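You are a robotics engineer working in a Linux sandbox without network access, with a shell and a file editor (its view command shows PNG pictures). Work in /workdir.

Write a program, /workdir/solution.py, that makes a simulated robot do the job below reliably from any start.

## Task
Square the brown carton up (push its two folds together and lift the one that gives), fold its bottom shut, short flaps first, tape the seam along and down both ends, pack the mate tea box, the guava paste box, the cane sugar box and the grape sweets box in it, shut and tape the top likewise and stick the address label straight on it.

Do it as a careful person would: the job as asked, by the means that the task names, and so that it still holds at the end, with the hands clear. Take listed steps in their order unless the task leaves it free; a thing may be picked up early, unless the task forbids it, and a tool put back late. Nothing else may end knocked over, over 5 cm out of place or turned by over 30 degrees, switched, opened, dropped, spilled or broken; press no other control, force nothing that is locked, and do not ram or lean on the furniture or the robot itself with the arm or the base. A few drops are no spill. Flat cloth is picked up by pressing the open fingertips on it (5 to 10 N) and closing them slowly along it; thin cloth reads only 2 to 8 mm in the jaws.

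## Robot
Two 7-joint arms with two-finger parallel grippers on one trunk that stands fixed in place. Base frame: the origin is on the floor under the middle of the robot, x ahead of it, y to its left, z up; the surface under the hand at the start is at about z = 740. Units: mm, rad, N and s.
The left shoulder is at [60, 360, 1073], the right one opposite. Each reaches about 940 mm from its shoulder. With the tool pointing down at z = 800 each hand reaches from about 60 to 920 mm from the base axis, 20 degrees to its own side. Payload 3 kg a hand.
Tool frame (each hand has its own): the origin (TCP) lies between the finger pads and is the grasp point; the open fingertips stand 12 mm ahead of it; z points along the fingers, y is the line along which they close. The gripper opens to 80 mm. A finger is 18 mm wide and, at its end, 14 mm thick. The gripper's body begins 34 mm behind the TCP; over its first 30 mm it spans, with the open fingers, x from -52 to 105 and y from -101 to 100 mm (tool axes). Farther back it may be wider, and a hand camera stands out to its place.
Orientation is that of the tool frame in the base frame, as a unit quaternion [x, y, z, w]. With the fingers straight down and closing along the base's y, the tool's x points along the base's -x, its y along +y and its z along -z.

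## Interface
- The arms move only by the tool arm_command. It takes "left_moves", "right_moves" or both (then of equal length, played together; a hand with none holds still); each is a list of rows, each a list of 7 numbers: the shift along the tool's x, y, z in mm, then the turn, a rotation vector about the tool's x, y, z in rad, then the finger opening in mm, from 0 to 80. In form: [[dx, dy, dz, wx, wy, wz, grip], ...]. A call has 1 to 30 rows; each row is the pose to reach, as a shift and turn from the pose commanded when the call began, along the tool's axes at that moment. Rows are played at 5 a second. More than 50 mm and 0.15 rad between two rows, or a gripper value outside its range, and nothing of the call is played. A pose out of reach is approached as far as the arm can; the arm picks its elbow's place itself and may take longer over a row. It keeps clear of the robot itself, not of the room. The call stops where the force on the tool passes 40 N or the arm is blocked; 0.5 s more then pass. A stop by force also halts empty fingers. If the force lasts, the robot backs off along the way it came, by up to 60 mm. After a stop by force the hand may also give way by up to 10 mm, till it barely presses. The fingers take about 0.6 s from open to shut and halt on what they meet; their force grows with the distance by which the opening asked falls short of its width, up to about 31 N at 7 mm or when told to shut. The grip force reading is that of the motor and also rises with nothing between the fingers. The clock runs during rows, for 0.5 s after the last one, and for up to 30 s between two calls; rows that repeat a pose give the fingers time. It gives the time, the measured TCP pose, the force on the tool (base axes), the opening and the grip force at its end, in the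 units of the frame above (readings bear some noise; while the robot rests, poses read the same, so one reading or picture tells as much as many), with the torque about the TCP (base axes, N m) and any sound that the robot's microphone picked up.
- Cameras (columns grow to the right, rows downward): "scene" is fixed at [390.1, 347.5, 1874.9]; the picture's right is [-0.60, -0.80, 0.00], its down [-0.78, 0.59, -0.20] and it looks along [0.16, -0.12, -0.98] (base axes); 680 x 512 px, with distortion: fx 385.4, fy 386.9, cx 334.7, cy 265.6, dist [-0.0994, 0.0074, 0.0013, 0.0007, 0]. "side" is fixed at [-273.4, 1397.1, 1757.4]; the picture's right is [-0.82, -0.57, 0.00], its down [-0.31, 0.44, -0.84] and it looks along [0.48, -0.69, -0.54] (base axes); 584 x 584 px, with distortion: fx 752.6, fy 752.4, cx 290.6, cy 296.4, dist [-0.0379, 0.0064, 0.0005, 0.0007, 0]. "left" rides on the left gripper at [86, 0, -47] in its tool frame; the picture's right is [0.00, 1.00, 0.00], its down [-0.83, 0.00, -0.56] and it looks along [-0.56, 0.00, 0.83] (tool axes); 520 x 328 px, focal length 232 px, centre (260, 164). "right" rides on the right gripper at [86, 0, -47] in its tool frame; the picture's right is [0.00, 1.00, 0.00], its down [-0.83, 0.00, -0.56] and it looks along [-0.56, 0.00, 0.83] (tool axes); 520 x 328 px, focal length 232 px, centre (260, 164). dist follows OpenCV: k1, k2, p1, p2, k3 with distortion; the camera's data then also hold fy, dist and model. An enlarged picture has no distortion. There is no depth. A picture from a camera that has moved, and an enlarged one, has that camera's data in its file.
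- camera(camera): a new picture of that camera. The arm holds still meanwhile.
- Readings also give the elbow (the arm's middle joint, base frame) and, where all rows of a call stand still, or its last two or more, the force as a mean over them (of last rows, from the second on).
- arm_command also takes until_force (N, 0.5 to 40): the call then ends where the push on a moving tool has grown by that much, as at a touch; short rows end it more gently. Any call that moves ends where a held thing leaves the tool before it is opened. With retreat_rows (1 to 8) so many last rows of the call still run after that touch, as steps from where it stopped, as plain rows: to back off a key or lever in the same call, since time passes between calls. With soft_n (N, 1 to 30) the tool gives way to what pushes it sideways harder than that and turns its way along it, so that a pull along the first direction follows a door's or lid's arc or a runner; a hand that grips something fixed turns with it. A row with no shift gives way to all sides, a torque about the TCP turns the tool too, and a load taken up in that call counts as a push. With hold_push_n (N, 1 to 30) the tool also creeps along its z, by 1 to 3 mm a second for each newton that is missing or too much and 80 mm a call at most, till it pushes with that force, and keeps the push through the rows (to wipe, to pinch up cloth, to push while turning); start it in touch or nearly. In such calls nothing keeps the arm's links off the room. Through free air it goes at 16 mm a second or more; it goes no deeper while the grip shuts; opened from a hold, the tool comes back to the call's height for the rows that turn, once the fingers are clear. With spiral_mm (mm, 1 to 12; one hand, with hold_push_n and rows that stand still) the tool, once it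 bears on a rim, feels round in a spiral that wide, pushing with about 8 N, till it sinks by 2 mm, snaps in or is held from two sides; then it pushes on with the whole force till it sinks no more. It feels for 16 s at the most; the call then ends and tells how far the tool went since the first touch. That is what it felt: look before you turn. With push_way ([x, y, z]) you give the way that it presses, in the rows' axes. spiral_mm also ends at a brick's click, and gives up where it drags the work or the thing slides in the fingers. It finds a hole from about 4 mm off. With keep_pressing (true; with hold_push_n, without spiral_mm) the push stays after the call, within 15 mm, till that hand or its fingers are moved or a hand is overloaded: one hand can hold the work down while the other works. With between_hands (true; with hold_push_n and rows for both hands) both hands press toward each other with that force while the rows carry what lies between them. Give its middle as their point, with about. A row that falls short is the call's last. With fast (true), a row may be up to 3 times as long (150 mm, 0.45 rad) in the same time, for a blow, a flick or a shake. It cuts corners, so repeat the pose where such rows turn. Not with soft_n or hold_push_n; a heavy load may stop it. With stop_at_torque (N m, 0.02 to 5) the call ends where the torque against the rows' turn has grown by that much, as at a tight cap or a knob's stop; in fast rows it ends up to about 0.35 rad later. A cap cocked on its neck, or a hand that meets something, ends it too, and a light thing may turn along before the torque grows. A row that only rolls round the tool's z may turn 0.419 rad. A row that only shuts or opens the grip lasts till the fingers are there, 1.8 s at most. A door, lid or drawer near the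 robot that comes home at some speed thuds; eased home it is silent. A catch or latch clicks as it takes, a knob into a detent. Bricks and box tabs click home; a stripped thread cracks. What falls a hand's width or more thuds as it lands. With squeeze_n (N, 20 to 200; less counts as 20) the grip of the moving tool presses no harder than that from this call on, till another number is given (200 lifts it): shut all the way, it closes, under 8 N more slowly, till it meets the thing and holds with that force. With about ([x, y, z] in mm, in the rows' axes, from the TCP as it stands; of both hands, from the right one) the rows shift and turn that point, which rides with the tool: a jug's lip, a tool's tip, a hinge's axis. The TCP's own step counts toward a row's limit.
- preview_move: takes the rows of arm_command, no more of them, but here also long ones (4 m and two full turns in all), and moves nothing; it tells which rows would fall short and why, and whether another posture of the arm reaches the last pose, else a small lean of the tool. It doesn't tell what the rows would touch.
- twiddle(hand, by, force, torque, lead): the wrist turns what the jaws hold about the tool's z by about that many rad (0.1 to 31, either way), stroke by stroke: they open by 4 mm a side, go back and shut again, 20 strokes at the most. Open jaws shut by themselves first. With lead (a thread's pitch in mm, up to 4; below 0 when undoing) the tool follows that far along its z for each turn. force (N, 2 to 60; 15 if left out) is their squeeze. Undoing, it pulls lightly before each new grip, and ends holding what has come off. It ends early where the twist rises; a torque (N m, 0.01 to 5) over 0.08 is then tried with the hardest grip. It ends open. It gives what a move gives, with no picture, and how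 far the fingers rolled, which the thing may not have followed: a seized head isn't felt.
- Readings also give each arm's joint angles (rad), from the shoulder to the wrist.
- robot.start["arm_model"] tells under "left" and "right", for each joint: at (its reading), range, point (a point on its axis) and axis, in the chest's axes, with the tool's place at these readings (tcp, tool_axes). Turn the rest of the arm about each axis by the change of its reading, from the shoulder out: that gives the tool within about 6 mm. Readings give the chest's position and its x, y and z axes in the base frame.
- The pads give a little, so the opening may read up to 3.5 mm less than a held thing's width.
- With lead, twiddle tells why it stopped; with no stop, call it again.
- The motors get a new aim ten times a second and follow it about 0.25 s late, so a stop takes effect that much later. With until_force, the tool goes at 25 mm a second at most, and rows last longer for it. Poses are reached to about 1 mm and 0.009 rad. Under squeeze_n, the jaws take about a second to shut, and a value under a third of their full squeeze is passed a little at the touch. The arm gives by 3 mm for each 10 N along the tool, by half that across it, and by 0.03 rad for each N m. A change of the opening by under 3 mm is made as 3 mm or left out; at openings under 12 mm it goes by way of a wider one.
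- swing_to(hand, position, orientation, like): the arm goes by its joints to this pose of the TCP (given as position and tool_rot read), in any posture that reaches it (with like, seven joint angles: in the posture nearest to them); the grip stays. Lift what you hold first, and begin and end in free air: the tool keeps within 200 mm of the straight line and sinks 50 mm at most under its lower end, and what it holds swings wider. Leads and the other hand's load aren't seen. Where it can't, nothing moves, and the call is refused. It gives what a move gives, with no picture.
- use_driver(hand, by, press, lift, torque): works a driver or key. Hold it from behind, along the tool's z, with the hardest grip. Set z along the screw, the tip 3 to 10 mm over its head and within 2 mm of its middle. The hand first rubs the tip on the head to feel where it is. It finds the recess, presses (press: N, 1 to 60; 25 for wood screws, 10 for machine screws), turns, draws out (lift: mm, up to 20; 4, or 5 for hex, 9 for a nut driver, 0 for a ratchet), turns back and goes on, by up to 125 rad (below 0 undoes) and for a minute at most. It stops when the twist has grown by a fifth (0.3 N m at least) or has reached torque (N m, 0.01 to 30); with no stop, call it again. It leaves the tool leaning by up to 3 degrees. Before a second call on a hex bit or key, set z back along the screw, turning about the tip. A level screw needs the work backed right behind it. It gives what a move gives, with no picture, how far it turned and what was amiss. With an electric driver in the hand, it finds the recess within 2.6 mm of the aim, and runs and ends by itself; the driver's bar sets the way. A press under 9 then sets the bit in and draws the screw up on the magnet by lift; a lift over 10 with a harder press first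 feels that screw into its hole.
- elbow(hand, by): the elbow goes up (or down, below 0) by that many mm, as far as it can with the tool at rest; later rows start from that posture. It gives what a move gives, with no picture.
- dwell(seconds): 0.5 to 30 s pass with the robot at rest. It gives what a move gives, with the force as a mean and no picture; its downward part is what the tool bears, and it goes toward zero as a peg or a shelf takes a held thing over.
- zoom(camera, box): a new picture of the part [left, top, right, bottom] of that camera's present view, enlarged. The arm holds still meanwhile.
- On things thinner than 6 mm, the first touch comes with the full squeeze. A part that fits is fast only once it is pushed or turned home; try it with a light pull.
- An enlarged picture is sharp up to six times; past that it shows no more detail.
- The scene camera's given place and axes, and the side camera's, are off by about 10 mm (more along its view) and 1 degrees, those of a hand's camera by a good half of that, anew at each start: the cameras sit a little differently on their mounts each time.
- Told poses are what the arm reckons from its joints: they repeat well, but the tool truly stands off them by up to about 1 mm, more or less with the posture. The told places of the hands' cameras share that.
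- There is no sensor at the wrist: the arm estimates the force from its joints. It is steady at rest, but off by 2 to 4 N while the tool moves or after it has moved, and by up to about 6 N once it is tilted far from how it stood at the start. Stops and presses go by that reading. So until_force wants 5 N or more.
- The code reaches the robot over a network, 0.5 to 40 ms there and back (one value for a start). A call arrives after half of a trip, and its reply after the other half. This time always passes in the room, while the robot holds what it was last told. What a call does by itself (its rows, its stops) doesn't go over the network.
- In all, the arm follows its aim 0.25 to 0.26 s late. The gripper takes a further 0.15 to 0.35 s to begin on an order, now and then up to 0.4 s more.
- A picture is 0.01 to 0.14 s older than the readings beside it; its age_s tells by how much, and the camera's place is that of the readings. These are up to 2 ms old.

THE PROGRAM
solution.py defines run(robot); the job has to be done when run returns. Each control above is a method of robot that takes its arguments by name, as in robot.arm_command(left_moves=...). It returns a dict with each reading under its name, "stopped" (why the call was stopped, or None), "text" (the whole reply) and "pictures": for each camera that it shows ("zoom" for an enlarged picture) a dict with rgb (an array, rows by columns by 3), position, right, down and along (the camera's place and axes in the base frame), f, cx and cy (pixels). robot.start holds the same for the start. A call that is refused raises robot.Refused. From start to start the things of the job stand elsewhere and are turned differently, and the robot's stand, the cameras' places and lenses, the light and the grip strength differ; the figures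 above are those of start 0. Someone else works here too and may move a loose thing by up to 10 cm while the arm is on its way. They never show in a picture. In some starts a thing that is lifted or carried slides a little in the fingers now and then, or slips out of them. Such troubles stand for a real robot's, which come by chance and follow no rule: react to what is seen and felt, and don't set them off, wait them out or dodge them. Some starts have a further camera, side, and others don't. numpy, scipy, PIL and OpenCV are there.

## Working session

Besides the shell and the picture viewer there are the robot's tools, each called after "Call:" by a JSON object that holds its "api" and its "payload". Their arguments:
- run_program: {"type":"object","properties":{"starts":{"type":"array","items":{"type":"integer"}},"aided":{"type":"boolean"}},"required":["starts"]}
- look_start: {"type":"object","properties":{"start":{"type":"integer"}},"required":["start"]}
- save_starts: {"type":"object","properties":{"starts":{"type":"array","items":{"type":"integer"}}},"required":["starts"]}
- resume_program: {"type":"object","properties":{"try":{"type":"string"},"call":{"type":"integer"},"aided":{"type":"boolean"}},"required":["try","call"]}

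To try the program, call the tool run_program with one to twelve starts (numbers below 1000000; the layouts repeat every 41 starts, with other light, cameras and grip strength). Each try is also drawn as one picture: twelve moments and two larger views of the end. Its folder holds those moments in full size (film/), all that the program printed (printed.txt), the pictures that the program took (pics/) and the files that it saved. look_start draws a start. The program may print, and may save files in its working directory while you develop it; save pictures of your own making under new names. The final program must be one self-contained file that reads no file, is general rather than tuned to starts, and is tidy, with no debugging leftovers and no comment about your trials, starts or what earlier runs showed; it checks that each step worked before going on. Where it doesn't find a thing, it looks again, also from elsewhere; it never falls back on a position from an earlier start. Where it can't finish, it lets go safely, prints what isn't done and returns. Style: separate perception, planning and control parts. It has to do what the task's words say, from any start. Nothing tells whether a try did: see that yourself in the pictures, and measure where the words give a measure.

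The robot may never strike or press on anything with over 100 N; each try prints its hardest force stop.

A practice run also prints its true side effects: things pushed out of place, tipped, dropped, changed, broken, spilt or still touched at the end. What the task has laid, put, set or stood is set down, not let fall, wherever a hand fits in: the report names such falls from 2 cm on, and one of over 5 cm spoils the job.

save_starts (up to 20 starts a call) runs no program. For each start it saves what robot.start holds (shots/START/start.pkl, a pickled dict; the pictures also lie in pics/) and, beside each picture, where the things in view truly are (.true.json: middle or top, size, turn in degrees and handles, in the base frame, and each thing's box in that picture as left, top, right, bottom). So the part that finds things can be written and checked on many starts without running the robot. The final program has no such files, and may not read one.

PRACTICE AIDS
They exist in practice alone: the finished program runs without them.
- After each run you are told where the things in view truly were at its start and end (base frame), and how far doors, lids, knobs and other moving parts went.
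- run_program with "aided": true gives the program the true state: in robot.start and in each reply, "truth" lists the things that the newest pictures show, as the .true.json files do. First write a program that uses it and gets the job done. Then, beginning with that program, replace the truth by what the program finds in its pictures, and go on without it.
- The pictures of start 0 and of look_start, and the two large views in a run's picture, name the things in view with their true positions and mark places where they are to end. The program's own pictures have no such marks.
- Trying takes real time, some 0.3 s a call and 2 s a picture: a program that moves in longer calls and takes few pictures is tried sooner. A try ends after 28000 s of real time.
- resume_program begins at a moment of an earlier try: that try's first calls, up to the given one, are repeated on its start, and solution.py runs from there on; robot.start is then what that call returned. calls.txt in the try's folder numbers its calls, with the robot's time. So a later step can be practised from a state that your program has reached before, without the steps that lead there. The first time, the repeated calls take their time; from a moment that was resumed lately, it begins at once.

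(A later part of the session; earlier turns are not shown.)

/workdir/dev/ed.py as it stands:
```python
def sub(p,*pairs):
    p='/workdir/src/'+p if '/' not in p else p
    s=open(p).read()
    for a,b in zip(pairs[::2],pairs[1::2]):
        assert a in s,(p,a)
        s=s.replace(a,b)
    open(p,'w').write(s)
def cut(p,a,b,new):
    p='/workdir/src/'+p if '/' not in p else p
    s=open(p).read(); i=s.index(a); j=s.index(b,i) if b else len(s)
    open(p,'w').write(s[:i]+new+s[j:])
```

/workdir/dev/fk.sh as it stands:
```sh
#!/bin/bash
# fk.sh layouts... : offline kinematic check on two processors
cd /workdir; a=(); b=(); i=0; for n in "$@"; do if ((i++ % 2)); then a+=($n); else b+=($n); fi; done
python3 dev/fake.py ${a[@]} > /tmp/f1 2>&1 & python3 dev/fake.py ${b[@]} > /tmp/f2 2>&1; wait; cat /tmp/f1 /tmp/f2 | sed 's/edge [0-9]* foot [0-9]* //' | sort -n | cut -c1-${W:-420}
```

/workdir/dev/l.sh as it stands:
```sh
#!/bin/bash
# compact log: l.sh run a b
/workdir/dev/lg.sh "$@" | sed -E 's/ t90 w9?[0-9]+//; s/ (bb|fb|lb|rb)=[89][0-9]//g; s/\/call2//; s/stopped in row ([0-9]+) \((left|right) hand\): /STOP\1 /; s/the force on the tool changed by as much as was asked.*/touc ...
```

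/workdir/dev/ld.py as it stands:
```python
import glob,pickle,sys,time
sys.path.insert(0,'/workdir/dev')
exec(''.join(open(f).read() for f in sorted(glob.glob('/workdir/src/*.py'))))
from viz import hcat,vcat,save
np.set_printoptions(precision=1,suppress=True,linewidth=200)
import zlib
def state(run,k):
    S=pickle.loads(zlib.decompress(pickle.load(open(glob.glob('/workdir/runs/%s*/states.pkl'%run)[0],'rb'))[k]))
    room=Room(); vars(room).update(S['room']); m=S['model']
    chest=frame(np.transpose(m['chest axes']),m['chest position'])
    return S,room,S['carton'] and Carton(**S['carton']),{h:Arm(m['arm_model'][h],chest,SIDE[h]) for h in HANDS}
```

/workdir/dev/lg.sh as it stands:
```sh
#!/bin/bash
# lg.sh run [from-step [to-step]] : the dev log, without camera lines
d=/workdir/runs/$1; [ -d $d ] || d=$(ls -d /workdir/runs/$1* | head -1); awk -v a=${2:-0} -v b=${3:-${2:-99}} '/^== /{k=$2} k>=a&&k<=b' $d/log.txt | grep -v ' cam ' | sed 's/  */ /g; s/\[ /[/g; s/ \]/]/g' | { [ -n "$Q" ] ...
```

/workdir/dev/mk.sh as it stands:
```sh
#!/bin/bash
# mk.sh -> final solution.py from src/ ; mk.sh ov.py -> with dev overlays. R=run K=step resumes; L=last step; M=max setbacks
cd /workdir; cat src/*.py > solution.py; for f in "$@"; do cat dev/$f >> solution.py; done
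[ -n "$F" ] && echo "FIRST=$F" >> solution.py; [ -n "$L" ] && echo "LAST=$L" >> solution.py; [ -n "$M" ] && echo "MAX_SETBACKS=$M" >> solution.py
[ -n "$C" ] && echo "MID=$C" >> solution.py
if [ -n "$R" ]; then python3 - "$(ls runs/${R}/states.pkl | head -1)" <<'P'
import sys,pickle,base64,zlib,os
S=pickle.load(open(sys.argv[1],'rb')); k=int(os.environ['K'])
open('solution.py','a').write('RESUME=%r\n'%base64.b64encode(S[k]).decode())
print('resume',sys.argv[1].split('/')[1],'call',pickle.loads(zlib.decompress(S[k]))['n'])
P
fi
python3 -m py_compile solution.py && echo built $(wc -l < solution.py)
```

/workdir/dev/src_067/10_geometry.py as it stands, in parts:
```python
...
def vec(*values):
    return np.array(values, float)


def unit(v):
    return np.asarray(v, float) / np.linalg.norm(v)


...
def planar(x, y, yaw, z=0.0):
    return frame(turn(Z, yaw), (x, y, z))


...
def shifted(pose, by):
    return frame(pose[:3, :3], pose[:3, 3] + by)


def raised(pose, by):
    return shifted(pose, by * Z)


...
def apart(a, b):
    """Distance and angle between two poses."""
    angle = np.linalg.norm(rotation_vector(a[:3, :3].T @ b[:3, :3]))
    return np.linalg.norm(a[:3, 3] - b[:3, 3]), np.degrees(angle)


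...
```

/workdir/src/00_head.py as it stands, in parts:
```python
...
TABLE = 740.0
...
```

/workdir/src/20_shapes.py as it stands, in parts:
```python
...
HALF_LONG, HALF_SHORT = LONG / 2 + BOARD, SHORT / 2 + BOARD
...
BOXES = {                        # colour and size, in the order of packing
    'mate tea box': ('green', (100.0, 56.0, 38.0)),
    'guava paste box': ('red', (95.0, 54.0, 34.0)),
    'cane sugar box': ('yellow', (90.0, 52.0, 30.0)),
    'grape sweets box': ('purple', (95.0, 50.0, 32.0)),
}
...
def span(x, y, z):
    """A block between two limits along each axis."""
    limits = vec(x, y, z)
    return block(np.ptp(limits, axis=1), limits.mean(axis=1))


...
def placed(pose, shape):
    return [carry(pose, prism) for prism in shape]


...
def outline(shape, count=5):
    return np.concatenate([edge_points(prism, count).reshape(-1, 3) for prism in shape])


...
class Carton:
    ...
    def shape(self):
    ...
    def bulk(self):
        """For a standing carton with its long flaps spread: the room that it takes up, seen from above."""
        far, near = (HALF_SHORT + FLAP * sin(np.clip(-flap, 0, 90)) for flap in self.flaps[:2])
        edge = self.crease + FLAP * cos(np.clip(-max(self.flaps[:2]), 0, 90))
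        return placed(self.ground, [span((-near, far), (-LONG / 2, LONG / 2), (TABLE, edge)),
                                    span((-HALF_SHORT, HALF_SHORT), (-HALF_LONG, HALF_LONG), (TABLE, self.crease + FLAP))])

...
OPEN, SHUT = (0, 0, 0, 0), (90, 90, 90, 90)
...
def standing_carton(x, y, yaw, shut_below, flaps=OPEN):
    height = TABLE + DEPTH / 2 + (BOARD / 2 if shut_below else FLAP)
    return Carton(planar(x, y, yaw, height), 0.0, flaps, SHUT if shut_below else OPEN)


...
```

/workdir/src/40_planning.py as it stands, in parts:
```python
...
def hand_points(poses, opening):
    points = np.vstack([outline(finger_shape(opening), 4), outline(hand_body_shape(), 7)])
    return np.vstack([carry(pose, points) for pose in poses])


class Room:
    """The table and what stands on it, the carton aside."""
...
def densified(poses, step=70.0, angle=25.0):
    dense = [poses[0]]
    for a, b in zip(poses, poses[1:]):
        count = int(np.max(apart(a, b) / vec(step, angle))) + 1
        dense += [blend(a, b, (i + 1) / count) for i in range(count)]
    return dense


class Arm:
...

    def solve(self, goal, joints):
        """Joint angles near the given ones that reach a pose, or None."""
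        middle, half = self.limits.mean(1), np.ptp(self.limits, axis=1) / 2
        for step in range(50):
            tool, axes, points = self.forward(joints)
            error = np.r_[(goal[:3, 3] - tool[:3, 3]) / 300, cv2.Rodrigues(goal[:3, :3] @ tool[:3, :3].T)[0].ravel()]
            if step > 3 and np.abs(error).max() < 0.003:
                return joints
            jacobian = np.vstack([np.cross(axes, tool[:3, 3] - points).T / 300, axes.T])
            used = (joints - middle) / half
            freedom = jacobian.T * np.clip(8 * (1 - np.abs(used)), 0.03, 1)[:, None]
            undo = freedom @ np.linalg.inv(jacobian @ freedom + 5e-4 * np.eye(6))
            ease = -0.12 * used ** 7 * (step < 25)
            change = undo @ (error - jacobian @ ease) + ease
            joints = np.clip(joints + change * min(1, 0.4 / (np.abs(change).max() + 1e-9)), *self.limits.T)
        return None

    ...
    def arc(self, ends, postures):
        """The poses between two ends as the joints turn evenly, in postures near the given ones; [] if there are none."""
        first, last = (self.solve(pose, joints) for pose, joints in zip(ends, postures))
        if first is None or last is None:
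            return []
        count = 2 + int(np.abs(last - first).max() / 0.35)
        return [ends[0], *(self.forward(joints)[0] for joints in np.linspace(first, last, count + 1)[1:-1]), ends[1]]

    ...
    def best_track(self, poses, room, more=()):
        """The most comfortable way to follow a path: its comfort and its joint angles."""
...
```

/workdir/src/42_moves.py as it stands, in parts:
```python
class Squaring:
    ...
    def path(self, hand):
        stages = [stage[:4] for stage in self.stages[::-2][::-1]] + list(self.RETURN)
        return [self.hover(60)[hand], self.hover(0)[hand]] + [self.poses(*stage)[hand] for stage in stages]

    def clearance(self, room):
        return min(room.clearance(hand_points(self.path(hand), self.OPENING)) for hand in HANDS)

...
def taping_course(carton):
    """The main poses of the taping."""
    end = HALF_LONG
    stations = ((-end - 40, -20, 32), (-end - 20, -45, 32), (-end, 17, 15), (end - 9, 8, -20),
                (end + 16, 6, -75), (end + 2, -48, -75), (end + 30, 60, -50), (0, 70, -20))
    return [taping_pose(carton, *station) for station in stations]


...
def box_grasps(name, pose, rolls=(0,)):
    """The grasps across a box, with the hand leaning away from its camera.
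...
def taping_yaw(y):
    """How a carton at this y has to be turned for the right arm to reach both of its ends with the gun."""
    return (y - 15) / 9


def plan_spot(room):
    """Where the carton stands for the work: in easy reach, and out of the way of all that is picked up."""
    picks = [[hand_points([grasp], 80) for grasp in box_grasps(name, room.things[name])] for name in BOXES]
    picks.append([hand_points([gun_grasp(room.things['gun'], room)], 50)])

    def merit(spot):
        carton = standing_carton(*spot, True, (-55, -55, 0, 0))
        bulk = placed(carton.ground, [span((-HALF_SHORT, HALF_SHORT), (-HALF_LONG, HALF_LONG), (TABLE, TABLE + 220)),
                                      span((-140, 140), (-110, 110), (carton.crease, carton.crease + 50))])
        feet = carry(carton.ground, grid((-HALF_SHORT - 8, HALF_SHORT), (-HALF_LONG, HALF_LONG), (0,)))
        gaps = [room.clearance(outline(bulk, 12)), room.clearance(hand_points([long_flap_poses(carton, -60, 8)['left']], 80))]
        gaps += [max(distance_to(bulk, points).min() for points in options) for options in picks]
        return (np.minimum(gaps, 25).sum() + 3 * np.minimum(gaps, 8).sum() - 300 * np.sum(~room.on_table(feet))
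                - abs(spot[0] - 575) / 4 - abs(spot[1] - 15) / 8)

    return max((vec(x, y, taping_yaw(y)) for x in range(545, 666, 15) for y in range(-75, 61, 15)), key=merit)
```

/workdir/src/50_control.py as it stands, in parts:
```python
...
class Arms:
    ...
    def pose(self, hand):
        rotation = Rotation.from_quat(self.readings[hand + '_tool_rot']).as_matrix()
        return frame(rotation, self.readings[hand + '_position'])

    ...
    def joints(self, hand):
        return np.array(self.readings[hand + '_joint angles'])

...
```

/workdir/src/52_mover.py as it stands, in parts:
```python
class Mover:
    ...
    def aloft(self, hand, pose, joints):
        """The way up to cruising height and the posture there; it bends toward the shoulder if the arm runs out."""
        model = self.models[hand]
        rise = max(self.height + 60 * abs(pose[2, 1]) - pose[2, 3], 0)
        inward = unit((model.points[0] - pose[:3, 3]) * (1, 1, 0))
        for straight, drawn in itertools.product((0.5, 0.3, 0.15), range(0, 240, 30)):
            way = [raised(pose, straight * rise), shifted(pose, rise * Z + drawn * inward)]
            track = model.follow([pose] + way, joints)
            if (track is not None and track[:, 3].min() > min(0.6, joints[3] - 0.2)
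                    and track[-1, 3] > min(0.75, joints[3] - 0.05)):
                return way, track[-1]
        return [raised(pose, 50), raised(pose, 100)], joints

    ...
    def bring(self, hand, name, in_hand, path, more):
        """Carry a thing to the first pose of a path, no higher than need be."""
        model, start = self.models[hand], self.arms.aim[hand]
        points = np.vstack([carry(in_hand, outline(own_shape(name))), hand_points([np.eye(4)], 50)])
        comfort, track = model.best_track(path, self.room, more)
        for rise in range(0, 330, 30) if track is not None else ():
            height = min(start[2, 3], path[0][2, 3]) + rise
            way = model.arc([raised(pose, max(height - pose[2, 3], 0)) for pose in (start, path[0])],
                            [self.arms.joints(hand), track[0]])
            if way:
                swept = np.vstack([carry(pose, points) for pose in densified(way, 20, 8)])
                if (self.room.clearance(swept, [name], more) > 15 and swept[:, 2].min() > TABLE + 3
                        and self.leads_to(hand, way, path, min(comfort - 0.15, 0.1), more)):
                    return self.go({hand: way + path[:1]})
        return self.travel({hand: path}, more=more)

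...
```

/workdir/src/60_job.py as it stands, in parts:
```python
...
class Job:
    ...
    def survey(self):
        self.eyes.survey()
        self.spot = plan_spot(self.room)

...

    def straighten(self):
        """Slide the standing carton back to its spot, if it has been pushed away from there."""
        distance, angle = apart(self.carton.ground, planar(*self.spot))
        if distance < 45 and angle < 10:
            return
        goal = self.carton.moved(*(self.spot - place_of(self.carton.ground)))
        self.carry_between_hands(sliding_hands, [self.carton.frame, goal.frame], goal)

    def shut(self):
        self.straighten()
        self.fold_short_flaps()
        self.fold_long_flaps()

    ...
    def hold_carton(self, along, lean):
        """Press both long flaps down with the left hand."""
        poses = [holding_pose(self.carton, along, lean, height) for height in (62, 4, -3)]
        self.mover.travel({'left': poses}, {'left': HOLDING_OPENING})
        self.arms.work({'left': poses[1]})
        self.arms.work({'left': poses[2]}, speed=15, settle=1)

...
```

Call:
{"api": "resume_program", "payload": {"try": "067_start4", "call": 235, "aided": true}}

```text
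start 4: the program ran to its end; ended at 855 s after 337 calls; force stops 0; side effects: none; picture: runs/074_start4/film.png
truly, at the start (base frame, mm): brown carton middle [626.0, 170.0, 742.0], turned -87.0 degrees; mate tea box middle [495.0, 360.0, 759.0], turned 10.0 degrees; brown carton inside top [571.0, 166.0, 818.0], turned -87.0 degrees; guava paste box middle [566.0, 451.0, 757.0], turned -7.0 degrees; cane sugar box middle [639.0, 339.0, 755.0], turned -170.0 degrees; grape sweets box middle [743.0, 408.0, 756.0], turned 95.0 degrees; address label middle [509.0, -388.0, 815.0], turned -101.0 degrees; table football ball middle [592.0, 541.0, 763.0], turned 164.0 degrees; small wooden dish middle [597.0, 546.0, 754.0], turned -110.0 degrees; brown carton back bottom flap middle [536.0, 14.0, 751.0], turned to 0.0 degrees (shut 90.0, open 0.0); brown carton right bottom flap middle [542.0, -21.0, 744.0], turned to -0.0 degrees (shut 90.0, open 0.0); brown carton left bottom flap middle [529.0, 199.0, 748.0], turned to 0.0 degrees (shut 90.0, open 0.0); brown carton left wall middle [624.0, 205.0, 748.0], turned to 2.0 degrees (shut 90.0, open 0.0); brown carton front bottom flap middle [527.0, 164.0, 742.0], turned to 0.0 degrees (shut 90.0, open 0.0); brown carton back wall middle [635.0, 20.0, 751.0], turned to 178.0 degrees (shut 90.0, open 0.0); brown carton right wall middle [637.0, -15.0, 744.0], turned to 2.0 degrees (shut 90.0, open 0.0)
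truly, at the end (base frame, mm): brown carton middle [644.0, 1.0, 802.0], turned -90.0 degrees; mate tea box middle [557.0, -77.0, 766.0], turned 177.0 degrees; guava paste box middle [545.0, 8.0, 761.0], turned 1.0 degrees; cane sugar box middle [547.0, -2.0, 793.0], turned -179.0 degrees; grape sweets box middle [556.0, -1.0, 824.0], turned 0.0 degrees; address label middle [509.0, -388.0, 815.0], turned -101.0 degrees; table football ball middle [592.0, 541.0, 763.0], turned 164.0 degrees; label feeder middle [535.0, -394.0, 777.0], turned -101.0 degrees; small wooden dish middle [597.0, 546.0, 754.0], turned -110.0 degrees
truly, parts that move: brown carton back bottom flap turns from 90 (shut) to 0 (open) degrees: 0 at the start, 0 to 90.3 on the way, 90.2 at the end; brown carton right bottom flap turns from 90 (shut) to 0 (open) degrees: -0 at the start, -0 to 90 on the way, 89.9 at the end; brown carton left bottom flap turns from 90 (shut) to 0 (open) degrees: 0 at the start, 0 to 90 on the way, 89.9 at the end; brown carton left wall turns from 90 (shut) to 0 (open) degrees: 2 at the start, 2 to 89 on the way, 89 at the end; brown carton front bottom flap turns from 90 (shut) to 0 (open) degrees: 0 at the start, 0 to 90.3 on the way, 90.2 at the end; brown carton back wall turns from 90 (shut) to 0 (open) degrees: 178 at the start, 91 to 178 on the way, 91 at the end; brown carton right wall turns from 90 (shut) to 0 (open) degrees: 2 at the start, 2 to 89 on the way, 89 at the end; brown carton right top flap turns from 90 (shut) to 0 (open) degrees: -0 at the start, -0 to -0 on the way, -0 at the end
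packing the mate tea box: the mate tea box seems to have been moved
packing the mate tea box: laid on its side
packing the guava paste box: the guava paste box seems to have been moved
packing the cane sugar box: stopped in row 4 (left hand): the held thing left the tool; the commanded pose is now the measured one
packing the cane sugar box: the cane sugar box does not go down into the carton
packing the grape sweets box: the grape sweets box does not go down into the carton
packing the grape sweets box: stopped in row 4 (left hand): the held thing left the tool; the commanded pose is now the measured one
Done.
```

```bash
cd /workdir; r=$(ls -t runs | head -1); echo $r; W=300 dev/l.sh $r | grep -E "SETBACK|STOCK|INJECT|find_box|plan_box|way_to_box|^==|END" | grep -v "way_to_box/travel" | sed 's/| C.*ft=-5.//; s/array//g' | cut -c1-170 | head -80
```

```text
074_start4
== 9 packing the mate tea box (after call 235)
 find_box -> (([494.6, 360.5, 759.]), ([0., 0., 1.]))
 SETBACK the mate tea box seems to have been moved
 STOCK []
== 9 packing the mate tea box (after call 250)
 find_box -> (([494.7, 360.2, 759.]), ([0., 0., 1.]))
 INJECT [533.6 212.7 820.7]
 SETBACK laid on its side
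 STOCK [('mate', [-60, 220, 790], 75, 90)]
== 9 packing the mate tea box (after call 277)
 find_box -> (([520.4, 201.2, 768.]), ([0., 1., 0.]))
 find_box -> (([519.4, 224.5, 790.]), ([-1., 0., 0.]))
 plan_box_push -> (([486. , 222.8, 841.]), ([583.7, 227.9, 828.4]), ([0., -0., -1.]))
#292 448s take_box/way_to_box L[478 223 841] F[1.1 -0.1 -0.1] w0  
#293 449s take_box/way_to_box L[485 223 842] F[0. -0.3 0.4] w0  
#294 454s take_box/way_to_box L[583 228 879] F[0.9 0.6 0.3] w0  
 find_box -> (([589.9, 227.7, 759.]), ([0., 0., 1.]))
 find_box -> (([589.7, 227.3, 759.]), ([0., 0., 1.]))
 find_box_inside -> [-10.7 -76.3 762.6]
== 10 packing the guava paste box (after call 338)
 find_box -> (([566. , 450.6, 757.]), ([0., 0., 1.]))
 SETBACK the guava paste box seems to have been moved
 STOCK [('mate', [-11, -77, 766], -4, 180)]
== 10 packing the guava paste box (after call 353)
 find_box -> (([565.6, 450.8, 757.]), ([0., 0., 1.]))
== 11 packing the cane sugar box (after call 384)
 find_box -> (([638.8, 341.1, 755.]), ([0., 0., 1.]))
 SETBACK STOP4 the held thing left the tool
 STOCK [('mate', [-11, -77, 766], -3, 180), ('guav', [-32, 10, 793], 5, 51), ('cane', [63, 343, 755], 9, 0)]
== 11 packing the cane sugar box (after call 403)
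 find_box -> (([639.2, 342.3, 755.]), ([0., 0., 1.]))
 SETBACK the cane sugar box does not go down into the carton
 STOCK [('mate', [-11, -77, 766], -3, 180), ('guav', [-33, 9, 793], 5, 50), ('cane', [66, 342, 755], 7, 0)]
== 11 packing the cane sugar box (after call 440)
 find_box -> (([637.1, 342.3, 755.]), ([0., 0., 1.]))
== 12 packing the grape sweets box (after call 476)
 find_box -> (([742.9, 409.7, 756.]), ([0., 0., 1.]))
 SETBACK the grape sweets box does not go down into the carton
 STOCK [('mate', [-10, -77, 766], -3, 180), ('guav', [-23, 8, 761], 1, 0), ('cane', [-21, -2, 793], 1, 0), ('grap', [173, 409, 756], -86, 0)]
== 12 packing the grape sweets box (after call 508)
 find_box -> (([742.6, 409.2, 756.]), ([0., 0., 1.]))
 SETBACK STOP4 the held thing left the tool
 STOCK [('mate', [-10, -76, 766], -3, 180), ('guav', [-23, 9, 761], 1, 0), ('cane', [-21, -1, 793], 1, 0), ('grap', [173, 406, 756], -89, 0)]
== 12 packing the grape sweets box (after call 532)
 find_box -> (([743. , 404.4, 756.]), ([0., 0., 1.]))
END 571 C[644 1 802] y-90 bt=-54 ft=-53
```

```bash
cd /workdir; dev/fk.sh 17 26 2>&1 | tail -12 | cut -c1-200; M=10 dev/mk.sh ov.py
```

```text
                                                                 ^^^^^^^^^^^^^^^
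                                                                 ^^^^^^^^^^^^^^^
    Lookout.FINDERS={n:(lambda v,n=n: J.room.things[n]) for n in Lookout.FINDERS}
    Lookout.FINDERS={n:(lambda v,n=n: J.room.things[n]) for n in Lookout.FINDERS}
  File "/workdir/dev/fake.py", line 71, in <module>
  File "/workdir/dev/fake.py", line 71, in <module>
AttributeError: type object 'Lookout' has no attribute 'FINDERS'
AttributeError: type object 'Lookout' has no attribute 'FINDERS'
Traceback (most recent call last):
Traceback (most recent call last):
built 2439
```

```bash
cd /workdir; sed -i 's/Lookout.FINDERS={n:(lambda v,n=n: J.room.things\[n\]) for n in Lookout.FINDERS}/Lookout.finder=lambda s,n: (lambda v: J.room.things[n])/' dev/fake.py; dev/fk.sh 17 26 2>&1 | tail -12 | cut -c1-300; M=10 dev/mk.sh ov.py
```

```text
17 spot [575.  30.] t750 sw6 cpu25 [squ:l gap 1.0] [tapbot:r j5 0.0] [taptop:r j5 0.0] [stilab:swing with load 0.0]
26 spot [635.  15.] t707 sw5 cpu26 [tapbot:r stretch 0.5] [tapbot:r UNREACH 0.0] [tapbot:swing with load 0.0] [tapbot:r j5 0.0] [tapbot:SETBACK the work is out of the right arm's reach 0.0] [taptop:r stretch 0.5] [taptop:r UNREACH 0.0] [taptop:swing with load 0.0] [taptop:r j5 0.0] [taptop:SETBACK t
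built 2439
```

```bash
cd /workdir; grep -E "^==|SETBACK|END|angle" runs/063_start26/log.txt | cut -c1-130 | head -30; grep -m3 "carton \[" runs/063_start26/log.txt | cut -c1-100;  dev/l.sh 063_start26 3 3 | grep "carton \[" | cut -c1-80; sed -n 30,110p dev/fake.py | cut -c1-260
```

```text
== 0 finding the things (after call 0)
== 1 squaring the carton (after call 16)
== 2 standing the carton on its top (after call 52)
== 3 shutting the bottom (after call 71)
== 4 taping the bottom (after call 102)
   angle pitch 30 of [30.]
   angle right end 32 of [32.]
   angle left end -75 of [-75.]
== 5 putting the tape gun back (after call 166)
== 6 laying the carton down (after call 166)
== 7 standing the carton on its bottom (after call 183)
== 8 opening the top (after call 202)
== 9 packing the mate tea box (after call 218)
== 10 packing the guava paste box (after call 256)
== 11 packing the cane sugar box (after call 326)
== 12 packing the grape sweets box (after call 357)
== 13 shutting the top (after call 386)
== 14 taping the top (after call 417)
   angle pitch 30 of [30.]
   angle right end 32 of [32.]
   angle left end -75 of [-75.]
   SETBACK the right arm finds no way to its work
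== 14 taping the top (after call 487)
== 15 putting the tape gun back (after call 487)
== 16 sticking the label on (after call 487)
END 541 C[733  53 802] y-87 t90 w91 bb=90 bt=90 fb=90 ft=90 lb=90 lt=92 rb=90 rt=94
   carton [611.6   6.3   3.5] skew -88.0 [0 0 0 0] sup 0.02/87 moved [11.6  6.3  3.5] err[-65.  -97.
   carton [675.6 104.    3.4] skew -88.0 [0 0 0 0] sup 0.86/5221 moved [-0.4 -0.  -0.6] err[-0.9 -0.
   carton [675.7 104.    3.4] skew -88.0 [0 0 0 0] sup 0.86/5257 moved [ 0. -0. -0.] err[-0.8 -0.2 -
 carton [650.1 62. 5.3] skew -4.5 [-0.3 -0.3 -3.8 6.2] sup 0.78/1713 moved [0.4 
 carton [652.5 62.1 2.7] skew 1.4 [1.6 -0.7 88.5 88.5] sup 0.86/1075 moved [2.8 
 carton [651.3 61.7 0.6] skew 1.3 [2. 1.5 88.5 88.5] sup 0.81/774 moved [-1.2 -0
 carton [652.8 61.6 3.9] skew 1.6 [49.4 46.8 90.2 90.] sup 0.84/1245 moved [0.2 
        k=min(G,key=G.get)
        if G[k]<(-8 if k[1:]=='2-h' else 0): s.note('mutual@%s %s'%([f.name for f in traceback.extract_stack() if f.name not in ('go','work','move','call','arm_command','mutual','travel')][-1],k),G[k])
    def arm_command(s,**k):
        P00=dict(s.P)
        for i in range(len(k.get('left_moves') or k['right_moves'])):
            if i%2: s.mutual()
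            for h in HANDS:
                if h+'_moves' not in k: continue
                P0=P00[h]; row=k[h+'_moves'][i]
                P=P0@frame(Rotation.from_rotvec(row[3:6]).as_matrix(),row[:3]); d,a=apart(P,s.P[h]); assert d<=50 and a<=8.59
                q=s.m[h].solve(P,s.q[h])
                if q is None:
                    s.note(h[0]+' UNREACH',0)
                    if V: print('UNREACH',s.tag,[f.name for f in traceback.extract_stack()[-6:-3]],h,P[:3,3],s.q[h])
                else:
                    s.q[h]=q; L=s.m[h].limits; sp=np.minimum(q-L[:,0],L[:,1]-q)
                    if sp.min()<.05: s.note(h[0]+' j%d'%(sp.argmin()+1),sp.min())
                    if q[3]<.6: s.note(h[0]+' stretch',q[3])
                s.P[h]=P; s.w[h]=row[6]
                if P[2,3]<1050 and s.job.room.things:
                    skip=[n for n in s.job.room.things if np.linalg.norm(s.job.room.things[n][:2,3]-P[:2,3])<62]
                    c=s.job.room.clearance(hand_points([P],row[6] or 22),skip)
                    if c<2: s.note(h[0]+' gap',c)
        if V=='2' and s.tag.startswith('tap'): print(s.tag,[f.name for f in traceback.extract_stack()[-6:-3]][-2:],*[(s.P[h][:3,3].round(),s.q[h],s.m[h].forward(s.q[h])[2][3].round()) for h in HANDS if h+'_moves' in k])
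        s.t+=len(k.get('left_moves') or k['right_moves'])/5+.5; return s.rep()
    def swing_to(s,hand,position,orientation,like):
        for q in np.linspace(s.q[hand],like,12):
            s.q[hand]=q; s.P[hand]=s.m[hand].forward(q)[0]; s.mutual()
        s.P[hand]=frame(Rotation.from_quat(orientation).as_matrix(),position); s.q[hand]=np.array(like); s.t+=4; s.sw=getattr(s,'sw',0)+1; [s.note('swing with load',0) for _ in [0] if s.w[hand]==0 and s.tag[:3] in('tap','pac','sti','put')]; return s.rep()
    def elbow(s,**k): return s.rep()
    def preview_move(s,**k): return dict(text='')
    def dwell(s,seconds): s.t+=seconds; return s.rep()
def truth_of(n):
    t={}
    for f in glob.glob(f'/workdir/shots/{n}/pics/*.true.json'):
        for o in json.load(open(f))['things']: t[o['name']]=o
    return t
def expect(c,m): pass
Arms.holds=lambda s,h,w: s.opening[h]<w and (w!=22 or h=='right' and J.gun_home is not None)
Lookout.look=lambda s,*h: [FV() for _ in h]
Lookout.confirm_carton=Lookout.confirm_thing=lambda s,*h,**k: None
Lookout.finder=lambda s,n: (lambda v: J.room.things[n])
def find_gun_seat(*a): return np.eye(4)
_pbd=plan_box_push
def plan_box_push(name,room,*a):
    p=_pbd(name,room,*a); sh=(p[3]-p[2])[:3,3]; r.note('DRAG %s'%sh,0); room.things[name]=shifted(room.things[name],sh); return p
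Arms.strength=lambda s,h: float(os.environ.get('G',18))
class Snd(list):
    def clear(s): pass
_ai=Arms.__init__
def ai(s,r): _ai(s,r); s.sounds=Snd(['rip'])
Arms.__init__=ai
def is_taped(*a): return False
def shows_inside(*a): return True
class FV:
    def adapt(s,p): pass
def find_box_inside(*a): return None
def find_label_on(v,c): return c.ground@planar(-35,0,90,c.crease+2) if J.seen_label else None
_ll=Job.lay_label
def ll(s): _ll(s); s.seen_label=True
Job.lay_label=ll; Job.seen_label=False
_pf=Arms.force
Arms.force=lambda s,h: vec(0,0,0) if not J.arms.robot.tag.startswith('squ') else (s.aim[h]-s.aim[HANDS[h=='left']])[:3,3]/np.linalg.norm((s.aim[h]-s.aim[HANDS[h=='left']])[:3,3])*np.clip((398-np.linalg.norm((s.aim[h]-s.aim[HANDS[h=='left']])[:3,3]))*1.1,0,31)
class FakeJob(Job):
    def survey(s):
        t=truth_of(s.n); o=t['brown carton']; c=carry(planar(*o['centre'][:2],o['yaw']+90),(0,-75,0)); s.eyes.carton=lying_carton(*c[:2],o['yaw']+90,FLAT); T=s.room.things
        for n in BOXES: T[n]=planar(*t[n]['centre'][:2],t[n]['yaw'],t[n]['centre'][2])
        l=t['address label']; T['label']=planar(*l['centre'][:2],l['yaw']+90,815)
        g=t.get('red tape gun'); T['gun']=planar(*g['handles'][0][:2],g['yaw'],769) if g else planar(l['centre'][0]-30,l['centre'][1]+150,5,769)
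        v=viz.load(f'/workdir/shots/{s.n}/pics/000_scene.png'); im=viz.ortho(v,740,300,1100,-600,700,k=.2,grid=0).astype(float)[::-1,::-1]
        blue=(im[...,2]-im[...,0])>.12*im[...,1]; edge=300+5*np.argmax(blue.mean(1)>.15)
        white=(im.min(2)>150)[:,100:160].mean(1); white[:88]=0; foot=300+5*np.argmax(white>.5) if (white>.5).any() else 1000; foot=max(foot,c[0]+160)
        P=plane_points(0,5.); s.room.top=(P[...,0]>edge).astype(np.uint8); s.room.relief=np.where((P[...,0]>foot)&(abs(P[...,1]-c[1])<210),np.minimum(1.45*(P[...,0]-foot)+10,275),0)
        s.mover.rise(*HANDS); s.spot=plan_spot(s.room); s.info='edge %d foot %d spot %s'%(edge,foot,s.spot[:2])
def find_carton(views,*g): return g[0]
def find_gun(v): return J.room.things['gun']
def find_label(v): return J.room.things['label']
def find_box(v,name): return J.room.things[name]
if V=='3':
    _lt=Mover.leads_to
    def lt(s,hand,way,path,comfort,more):
```

```bash
cd /workdir; cat dev/fk.sh; V=1 python3 dev/fake.py 26 2>&1 | grep UNREACH | head -4 | cut -c1-220; cat > dev/t33.py <<'E'
exec(open('/workdir/dev/ld.py').read())
S,room,carton,arms=state('067_start8',10); arm=arms['right']; room=Room()
for below in (False,True):
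  for x in (590,620,635,650,665):
    s=''
    for y in (-75,-45,-15,15,45,60):
        best=[]
        for dy in (0,-8,8):
            c=standing_carton(x,y,taping_yaw(y)+dy,below,SHUT); cf,t=arm.best_track(taping_course(c),room,c.shape())
            best.append('  - ' if t is None else '%4.2f'%t[:,3].min())
        s+=' | '+' '.join(best)
    print(x,s)
E
python3 dev/t33.py
```

```text
#!/bin/bash
# fk.sh layouts... : offline kinematic check on two processors
cd /workdir; a=(); b=(); i=0; for n in "$@"; do if ((i++ % 2)); then a+=($n); else b+=($n); fi; done
python3 dev/fake.py ${a[@]} > /tmp/f1 2>&1 & python3 dev/fake.py ${b[@]} > /tmp/f2 2>&1; wait; cat /tmp/f1 /tmp/f2 | sed 's/edge [0-9]* foot [0-9]* //' | sort -n | cut -c1-${W:-420}
UNREACH tapbot ['travel', 'rise', 'go'] right [ 669.7 -269.1  938.3] [ 0.2  1.2 -0.1  0.5  0.2  2.3  0. ]
UNREACH tapbot ['travel', 'rise', 'go'] right [ 669.7 -269.1  954.9] [ 0.2  1.2 -0.1  0.5  0.2  2.3  0. ]
UNREACH tapbot ['travel', 'rise', 'go'] right [ 669.7 -269.1  971.6] [ 0.2  1.2 -0.1  0.5  0.2  2.3  0. ]
UNREACH tapbot ['travel', 'rise', 'go'] right [ 669.7 -269.1  988.3] [ 0.2  1.2 -0.1  0.5  0.2  2.3  0. ]
590  | 1.38 1.13   -  | 1.33 1.06   -  | 1.26 0.96   -  | 1.21 0.85   -  | 1.11 0.68   -  | 1.07 0.53   - 
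620  | 1.27 0.97   -  | 1.22 0.88   -  | 1.15 0.76   -  | 1.09 0.53   -  |   -    -    -  |   -    -    - 
635  | 1.21 0.87   -  | 1.15 0.76   -  | 1.09 0.56   -  | 1.02   -    -  |   -    -    -  |   -    -    - 
650  | 1.14 0.73   -  | 1.08 0.53   -  | 1.01   -    -  | 0.91   -    -  |   -    -    -  |   -    -    - 
665  | 1.06 0.47   -  | 1.00   -    -  | 0.92   -    -  | 0.82   -    -  |   -    -    -  |   -    -    - 
590  | 1.32 1.06   -  | 1.27 0.97 1.47 | 1.21 0.87 1.42 | 1.12 0.72 1.37 | 1.03   -  1.31 | 0.98   -    - 
620  | 1.21 0.88 1.43 | 1.15 0.76 1.38 | 1.07 0.57 1.33 | 0.99   -  1.28 | 0.90   -    -  | 0.85   -    - 
635  | 1.14 0.75 1.38 | 1.08 0.57 1.33 | 0.99   -  1.28 | 0.91   -    -  | 0.82   -    -  | 0.76   -    - 
650  | 1.07 0.51 1.33 | 1.00   -  1.28 | 0.91   -    -  | 0.81   -    -  | 0.70   -    -  | 0.60   -    - 
665  | 0.98   -  1.27 | 0.90   -  1.22 | 0.81   -    -  | 0.69   -    -  | 0.45   -    -  |   -    -    - 
```

```bash
cd /workdir; cat > dev/t33.py <<'E'
exec(open('/workdir/dev/ld.py').read())
S,room,carton,arms=state('067_start8',10); arm=arms['right']; room=Room()
below=sys.argv[1]=='1'
for x in (545,575,605,635,665):
    s=''
    for y in (-75,-30,15,60):
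        r=''
        for yaw in range(-18,19,3):
            c=standing_carton(x,y,yaw,below,SHUT); cf,t=arm.best_track(taping_course(c),room,c.shape())
            ch='.' if t is None else 'o' if t[:,3].min()>.7 else 's'
            r+=ch.upper().replace('.','!') if abs(yaw-taping_yaw(y))<=1.5 else ch
        s+=' | '+r
    print(below,x,s)
E
python3 dev/t33.py 0 > /tmp/a & python3 dev/t33.py 1 > /tmp/b; wait; cat /tmp/a /tmp/b
```

```text
False 545  | oooO......... | ooooOo....... | .oooooO...... | ....ooooO....
False 575  | oooO......... | ooooOo....... | ..soooO...... | .....ooo!....
False 605  | oooO......... | soooOo....... | ...sooO...... | ......oo!....
False 635  | oooO......... | ..ooO........ | ....soO...... | .......o!....
False 665  | sooO......... | ...oO........ | .....sO...... | ........!....
True 545  | oooOo.o...... | ooooOoo.o.... | .sooooO..o... | ....soooOooo.
True 575  | oooOo........ | ooooO.ooo.... | ...oooOo.o... | .....sooOoo..
True 605  | oooOo.o...... | .sooOooo..... | ....ooOooo... | ......soOo...
True 635  | oooOooo...... | ..soOooo..... | .....oOoo.... | .......sOo...
True 665  | .soOoo....... | ...sOoo...... | ......So..... | ........So...
```

```bash
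cd /workdir; cat > dev/t34.py <<'E'
exec(open('/workdir/dev/ld.py').read())
np.set_printoptions(precision=2)
S,room,carton,arms=state('067_start8',10); arm=arms['right']; room=Room()
print(arm.limits.T)
c=standing_carton(575,15,0,False,SHUT); cf,t0=arm.best_track(taping_course(c),room,c.shape())
for yaw in (0,6):
    c=standing_carton(575,15,yaw,False,SHUT); q=t0[0]; print('yaw',yaw)
    for i,p in enumerate(densified(taping_course(c))):
        n=arm.solve(p,q)
        if i%2==0 or n is None or np.abs(n-q).max()>.6: print(i,p[:3,3].round(),n)
        if n is None: break
        q=n
E
python3 dev/t34.py; grep -h -A40 "angle pitch" runs/066_start6/log.txt | grep -m1 "bring" | sed 's/  */ /g' | cut -c1-150; for r in runs/06[67]_*; do dev/l.sh $(basename $r)/ 4 4 | grep -m1 "carton \[" | cut -c8-32; done | tr '\n' ' '
```

```text
[[-2.86 -1.73 -2.86  0.1  -2.86 -0.58 -3.65]
 [ 2.86  1.73  2.86  3.04  2.86  3.12  2.08]]
yaw 0
0 [ 573. -260. 1051.] [ 0.25 -0.18  0.02  2.69 -2.81  0.96  0.37]
2 [ 573. -208. 1072.] [ 0.29 -0.19  0.1   2.63 -2.65  0.93  0.12]
4 [ 573. -111. 1119.] [ 0.34 -0.16  0.25  2.48 -2.36  0.9  -0.37]
6 [ 573.   19. 1121.] [ 0.44  0.07  0.38  2.23 -2.14  1.05 -0.8 ]
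8 [ 573.  149. 1124.] [ 0.57  0.36  0.45  1.89 -2.05  1.2  -1.23]
10 [ 573.  254. 1056.] [ 0.77  0.72  0.4   1.51 -2.07  1.31 -1.94]
12 [573. 292. 968.] [ 0.88  0.97  0.32  1.29 -2.08  1.32 -2.22]
14 [ 573.  279. 1081.] [ 0.83  0.75  0.35  1.39 -2.02  1.28 -2.04]
16 [ 573.  215. 1149.] [ 0.73  0.48  0.36  1.64 -1.98  1.21 -1.75]
18 [ 573.  101. 1174.] [ 0.6   0.17  0.33  1.99 -2.    1.07 -1.38]
yaw 6
0 [ 602. -259. 1051.] None
#122 174s lay_tape/bring R[ 668 -399 1013] F[ 0.1 -1. -7.6] w22 q[ 0.6 0.3 -0.5 2.1 -1.4 1. 0.2] | C[562 18 876] y-92 t90 w91 bb=90 fb=90 lb=91 rb=92 
 [578.5 -14.6 -6.] skew 1  [580.8 18.5 -1.3] skew 0  [575.4 15.6 -1.3] skew 1  [593.2 30.8 0.2] skew 0.  [640.1 16.3 -1.7] skew 1  [575.2 -78.5 -12.6] skew  [578.4 16.3 -2.1] skew 1  [591.4 30.2 -0.2] skew 0  [578.6 -14.5 -5.4] skew   [577.1 15.6 -2.6] skew -  [581. 15.4 -1.6] skew -0  [579.8 30.2 1.7] skew -1  [592.3 2.4 -2.9] skew -1  [594.9 19.9 -1.8] skew 0  [585.4 15.1 -1.5] skew - 
```

```bash
cd /workdir; cat > /tmp/e.py <<'E'
exec(open('dev/ed.py').read())
M='42_moves.py'; J='60_job.py'
sub(M,'    return (y - 15) / 9\n','    return (y - 25) / 9\n')
sub(M,'''def plan_spot(room):''','''def can_tape(carton, arm):
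    return arm.best_track(taping_course(carton), Room())[1] is not None


def plan_spot(room, arm):''')
sub(M,'''    return max((vec(x, y, taping_yaw(y)) for x in range(545, 666, 15) for y in range(-75, 61, 15)), key=merit)
''','''    spots = [vec(x, y, taping_yaw(y)) for x in range(545, 666, 15) for y in range(-75, 61, 15)]
    spots.sort(key=merit, reverse=True)
    return next((spot for spot in spots if can_tape(standing_carton(*spot, False), arm)), spots[0])
''')
sub(M,'''        bulk = placed(carton.ground, [span((-HALF_SHORT, HALF_SHORT), (-HALF_LONG, HALF_LONG), (TABLE, TABLE + 220)),
                                      span((-140, 140), (-110, 110), (carton.crease, carton.crease + 50))])
''','''        bulk = carton.bulk()
''')
sub(M,'''gaps = [room.clearance(outline(bulk, 12)), room''','''gaps = [room.clearance(outline(carton.shape(), 12)), room''')
sub(M,'''    picks = [[hand_points([grasp], 80) for grasp in box_grasps(name, room.things[name])] for name in BOXES]''',
'''    picks = [[hand_points([grasp], 80) for grasp in box_grasps(name, room.things[name])] for name in BOXES]''')
sub(J,'plan_spot(self.room)',"plan_spot(self.room, self.mover.models['right'])")
sub(J,'''    def straighten(self):
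        """Slide the standing carton back to its spot, if it has been pushed away from there."""
        distance, angle = apart(self.carton.ground, planar(*self.spot))
        if distance < 45 and angle < 10:
            return
''','''    def straighten(self, exactly=False):
        """Slide the standing carton back to its spot, if it has been pushed away from there."""
        distance, angle = apart(self.carton.ground, planar(*self.spot))
        if distance < 45 and angle < 10 and not exactly:
            return
''')
sub(J,'''        self.straighten()
        self.hold_carton(60, 25)''','''        self.straighten(exactly=not can_tape(self.carton, self.mover.models['right']))
        self.hold_carton(60, 25)''')
V='52_mover.py'
sub(V,'''        inward = unit((model.points[0] - pose[:3, 3]) * (1, 1, 0))
''','')
sub(V,'drawn * inward','drawn * model.inward(pose)')
cut(V,"        for rise in range(0, 330, 30) if track","            if way:",'''        for drawn, rise in itertools.product((0, 0.6), range(0, 330, 30)) if track is not None else ():
            height = min(start[2, 3], path[0][2, 3]) + rise
            first, last = (max(height - pose[2, 3], 0) for pose in (start, path[0]))
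            way = model.arc([shifted(start, first * (Z + drawn * model.inward(start))), raised(path[0], last)],
                            [self.arms.joints(hand), track[0]])
''')
sub('40_planning.py','''    def solve(self, goal, joints):''','''    def inward(self, pose):
        """The level direction from a pose toward the shoulder."""
        return unit((self.points[0] - pose[:3, 3]) * (1, 1, 0))

    def solve(self, goal, joints):''')
sub('dev/fake.py','plan_spot(s.room)',"plan_spot(s.room,s.mover.models['right'])")
E
python3 /tmp/e.py; G=20 W=260 dev/fk.sh $(seq 0 40) 2>&1 | sed 's/\[tap...:r j5 0.0\]//g; s/\[stilab:swing with load 0.0\]//; s/ t[0-9]* sw/ sw/; s/cpu[0-9]*//; s/  */ /g' | cut -c1-200
```

```text
0 spot [575. 30.] sw8 [taptop:r gap -4.0] 
1 spot [590. 30.] sw7 [paccansug:l stretch 0.5] 
2 spot [575. 15.] sw5 
3 spot [590. 30.] sw7 
4 spot [575. 30.] sw6 [laydow:r gap 0.8] 
5 spot [590. 0.] sw3 
6 spot [575. 15.] sw4 [pacmattea:l gap 1.6] [paccansug:l stretch 0.5]
7 spot [575. -75.] sw5 
8 spot [605. 15.] sw3 
9 spot [575. 15.] sw8 
10 spot [575. 0.] sw5 
11 spot [575. 15.] sw4 [squ:l gap 1.0] 
12 spot [575. 15.] sw4 [taptop:r gap 1.2] 
13 spot [575. 0.] sw8 [squ:l gap 1.0] 
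14 spot [575. 30.] sw6 
15 spot [575. -15.] sw5 
16 spot [575. 15.] sw4 
17 spot [575. 30.] sw5 [squ:l gap 1.0] [taptop:r gap -1.9] 
18 spot [575. -60.] sw5 
19 spot [575. -15.] sw4 
20 spot [575. 30.] sw7 
21 spot [575. -15.] sw3 
22 spot [575. -30.] sw8 
23 spot [575. 15.] sw5 [pacguapas:l stretch 0.5] 
24 spot [575. 30.] sw6 [taptop:r gap -4.0] 
25 spot [575. 15.] sw4 
26 spot [635. 15.] sw3 [tapbot:r stretch 0.6] [taptop:r stretch 0.5] [taptop:r UNREACH 0.0]
27 spot [545. 60.] sw8 [stilab:r j5 0.0] 
28 spot [575. -45.] sw4 
29 spot [575. 15.] sw7 
30 spot [575. 30.] sw7 [taptop:r gap -4.0] 
31 spot [635. 15.] sw5 [taptop:r stretch 0.5] [taptop:r UNREACH 0.0]
32 spot [575. 15.] sw3 
33 spot [575. 30.] sw7 [taptop:r gap -4.0] 
34 spot [590. 0.] sw3 
35 spot [575. 0.] sw6 
36 spot [575. 60.] sw4 [stilab:r j4 0.0]
37 spot [575. 15.] sw4 
38 spot [575. 45.] sw6 
39 spot [620. -30.] sw7 [pacmattea:l stretch 0.5] [pacguapas:l stretch 0.5] [paccansug:l stretch 0.4] [pacgraswe:l stretch 0.4] [shutop:SETBACK the work is out of the left arm's reach 0.0] 
40 spot [635. 15.] sw5 [squ:l gap 1.0] [taptop:r stretch 0.5] [taptop:r UNREACH 0.0] 
```

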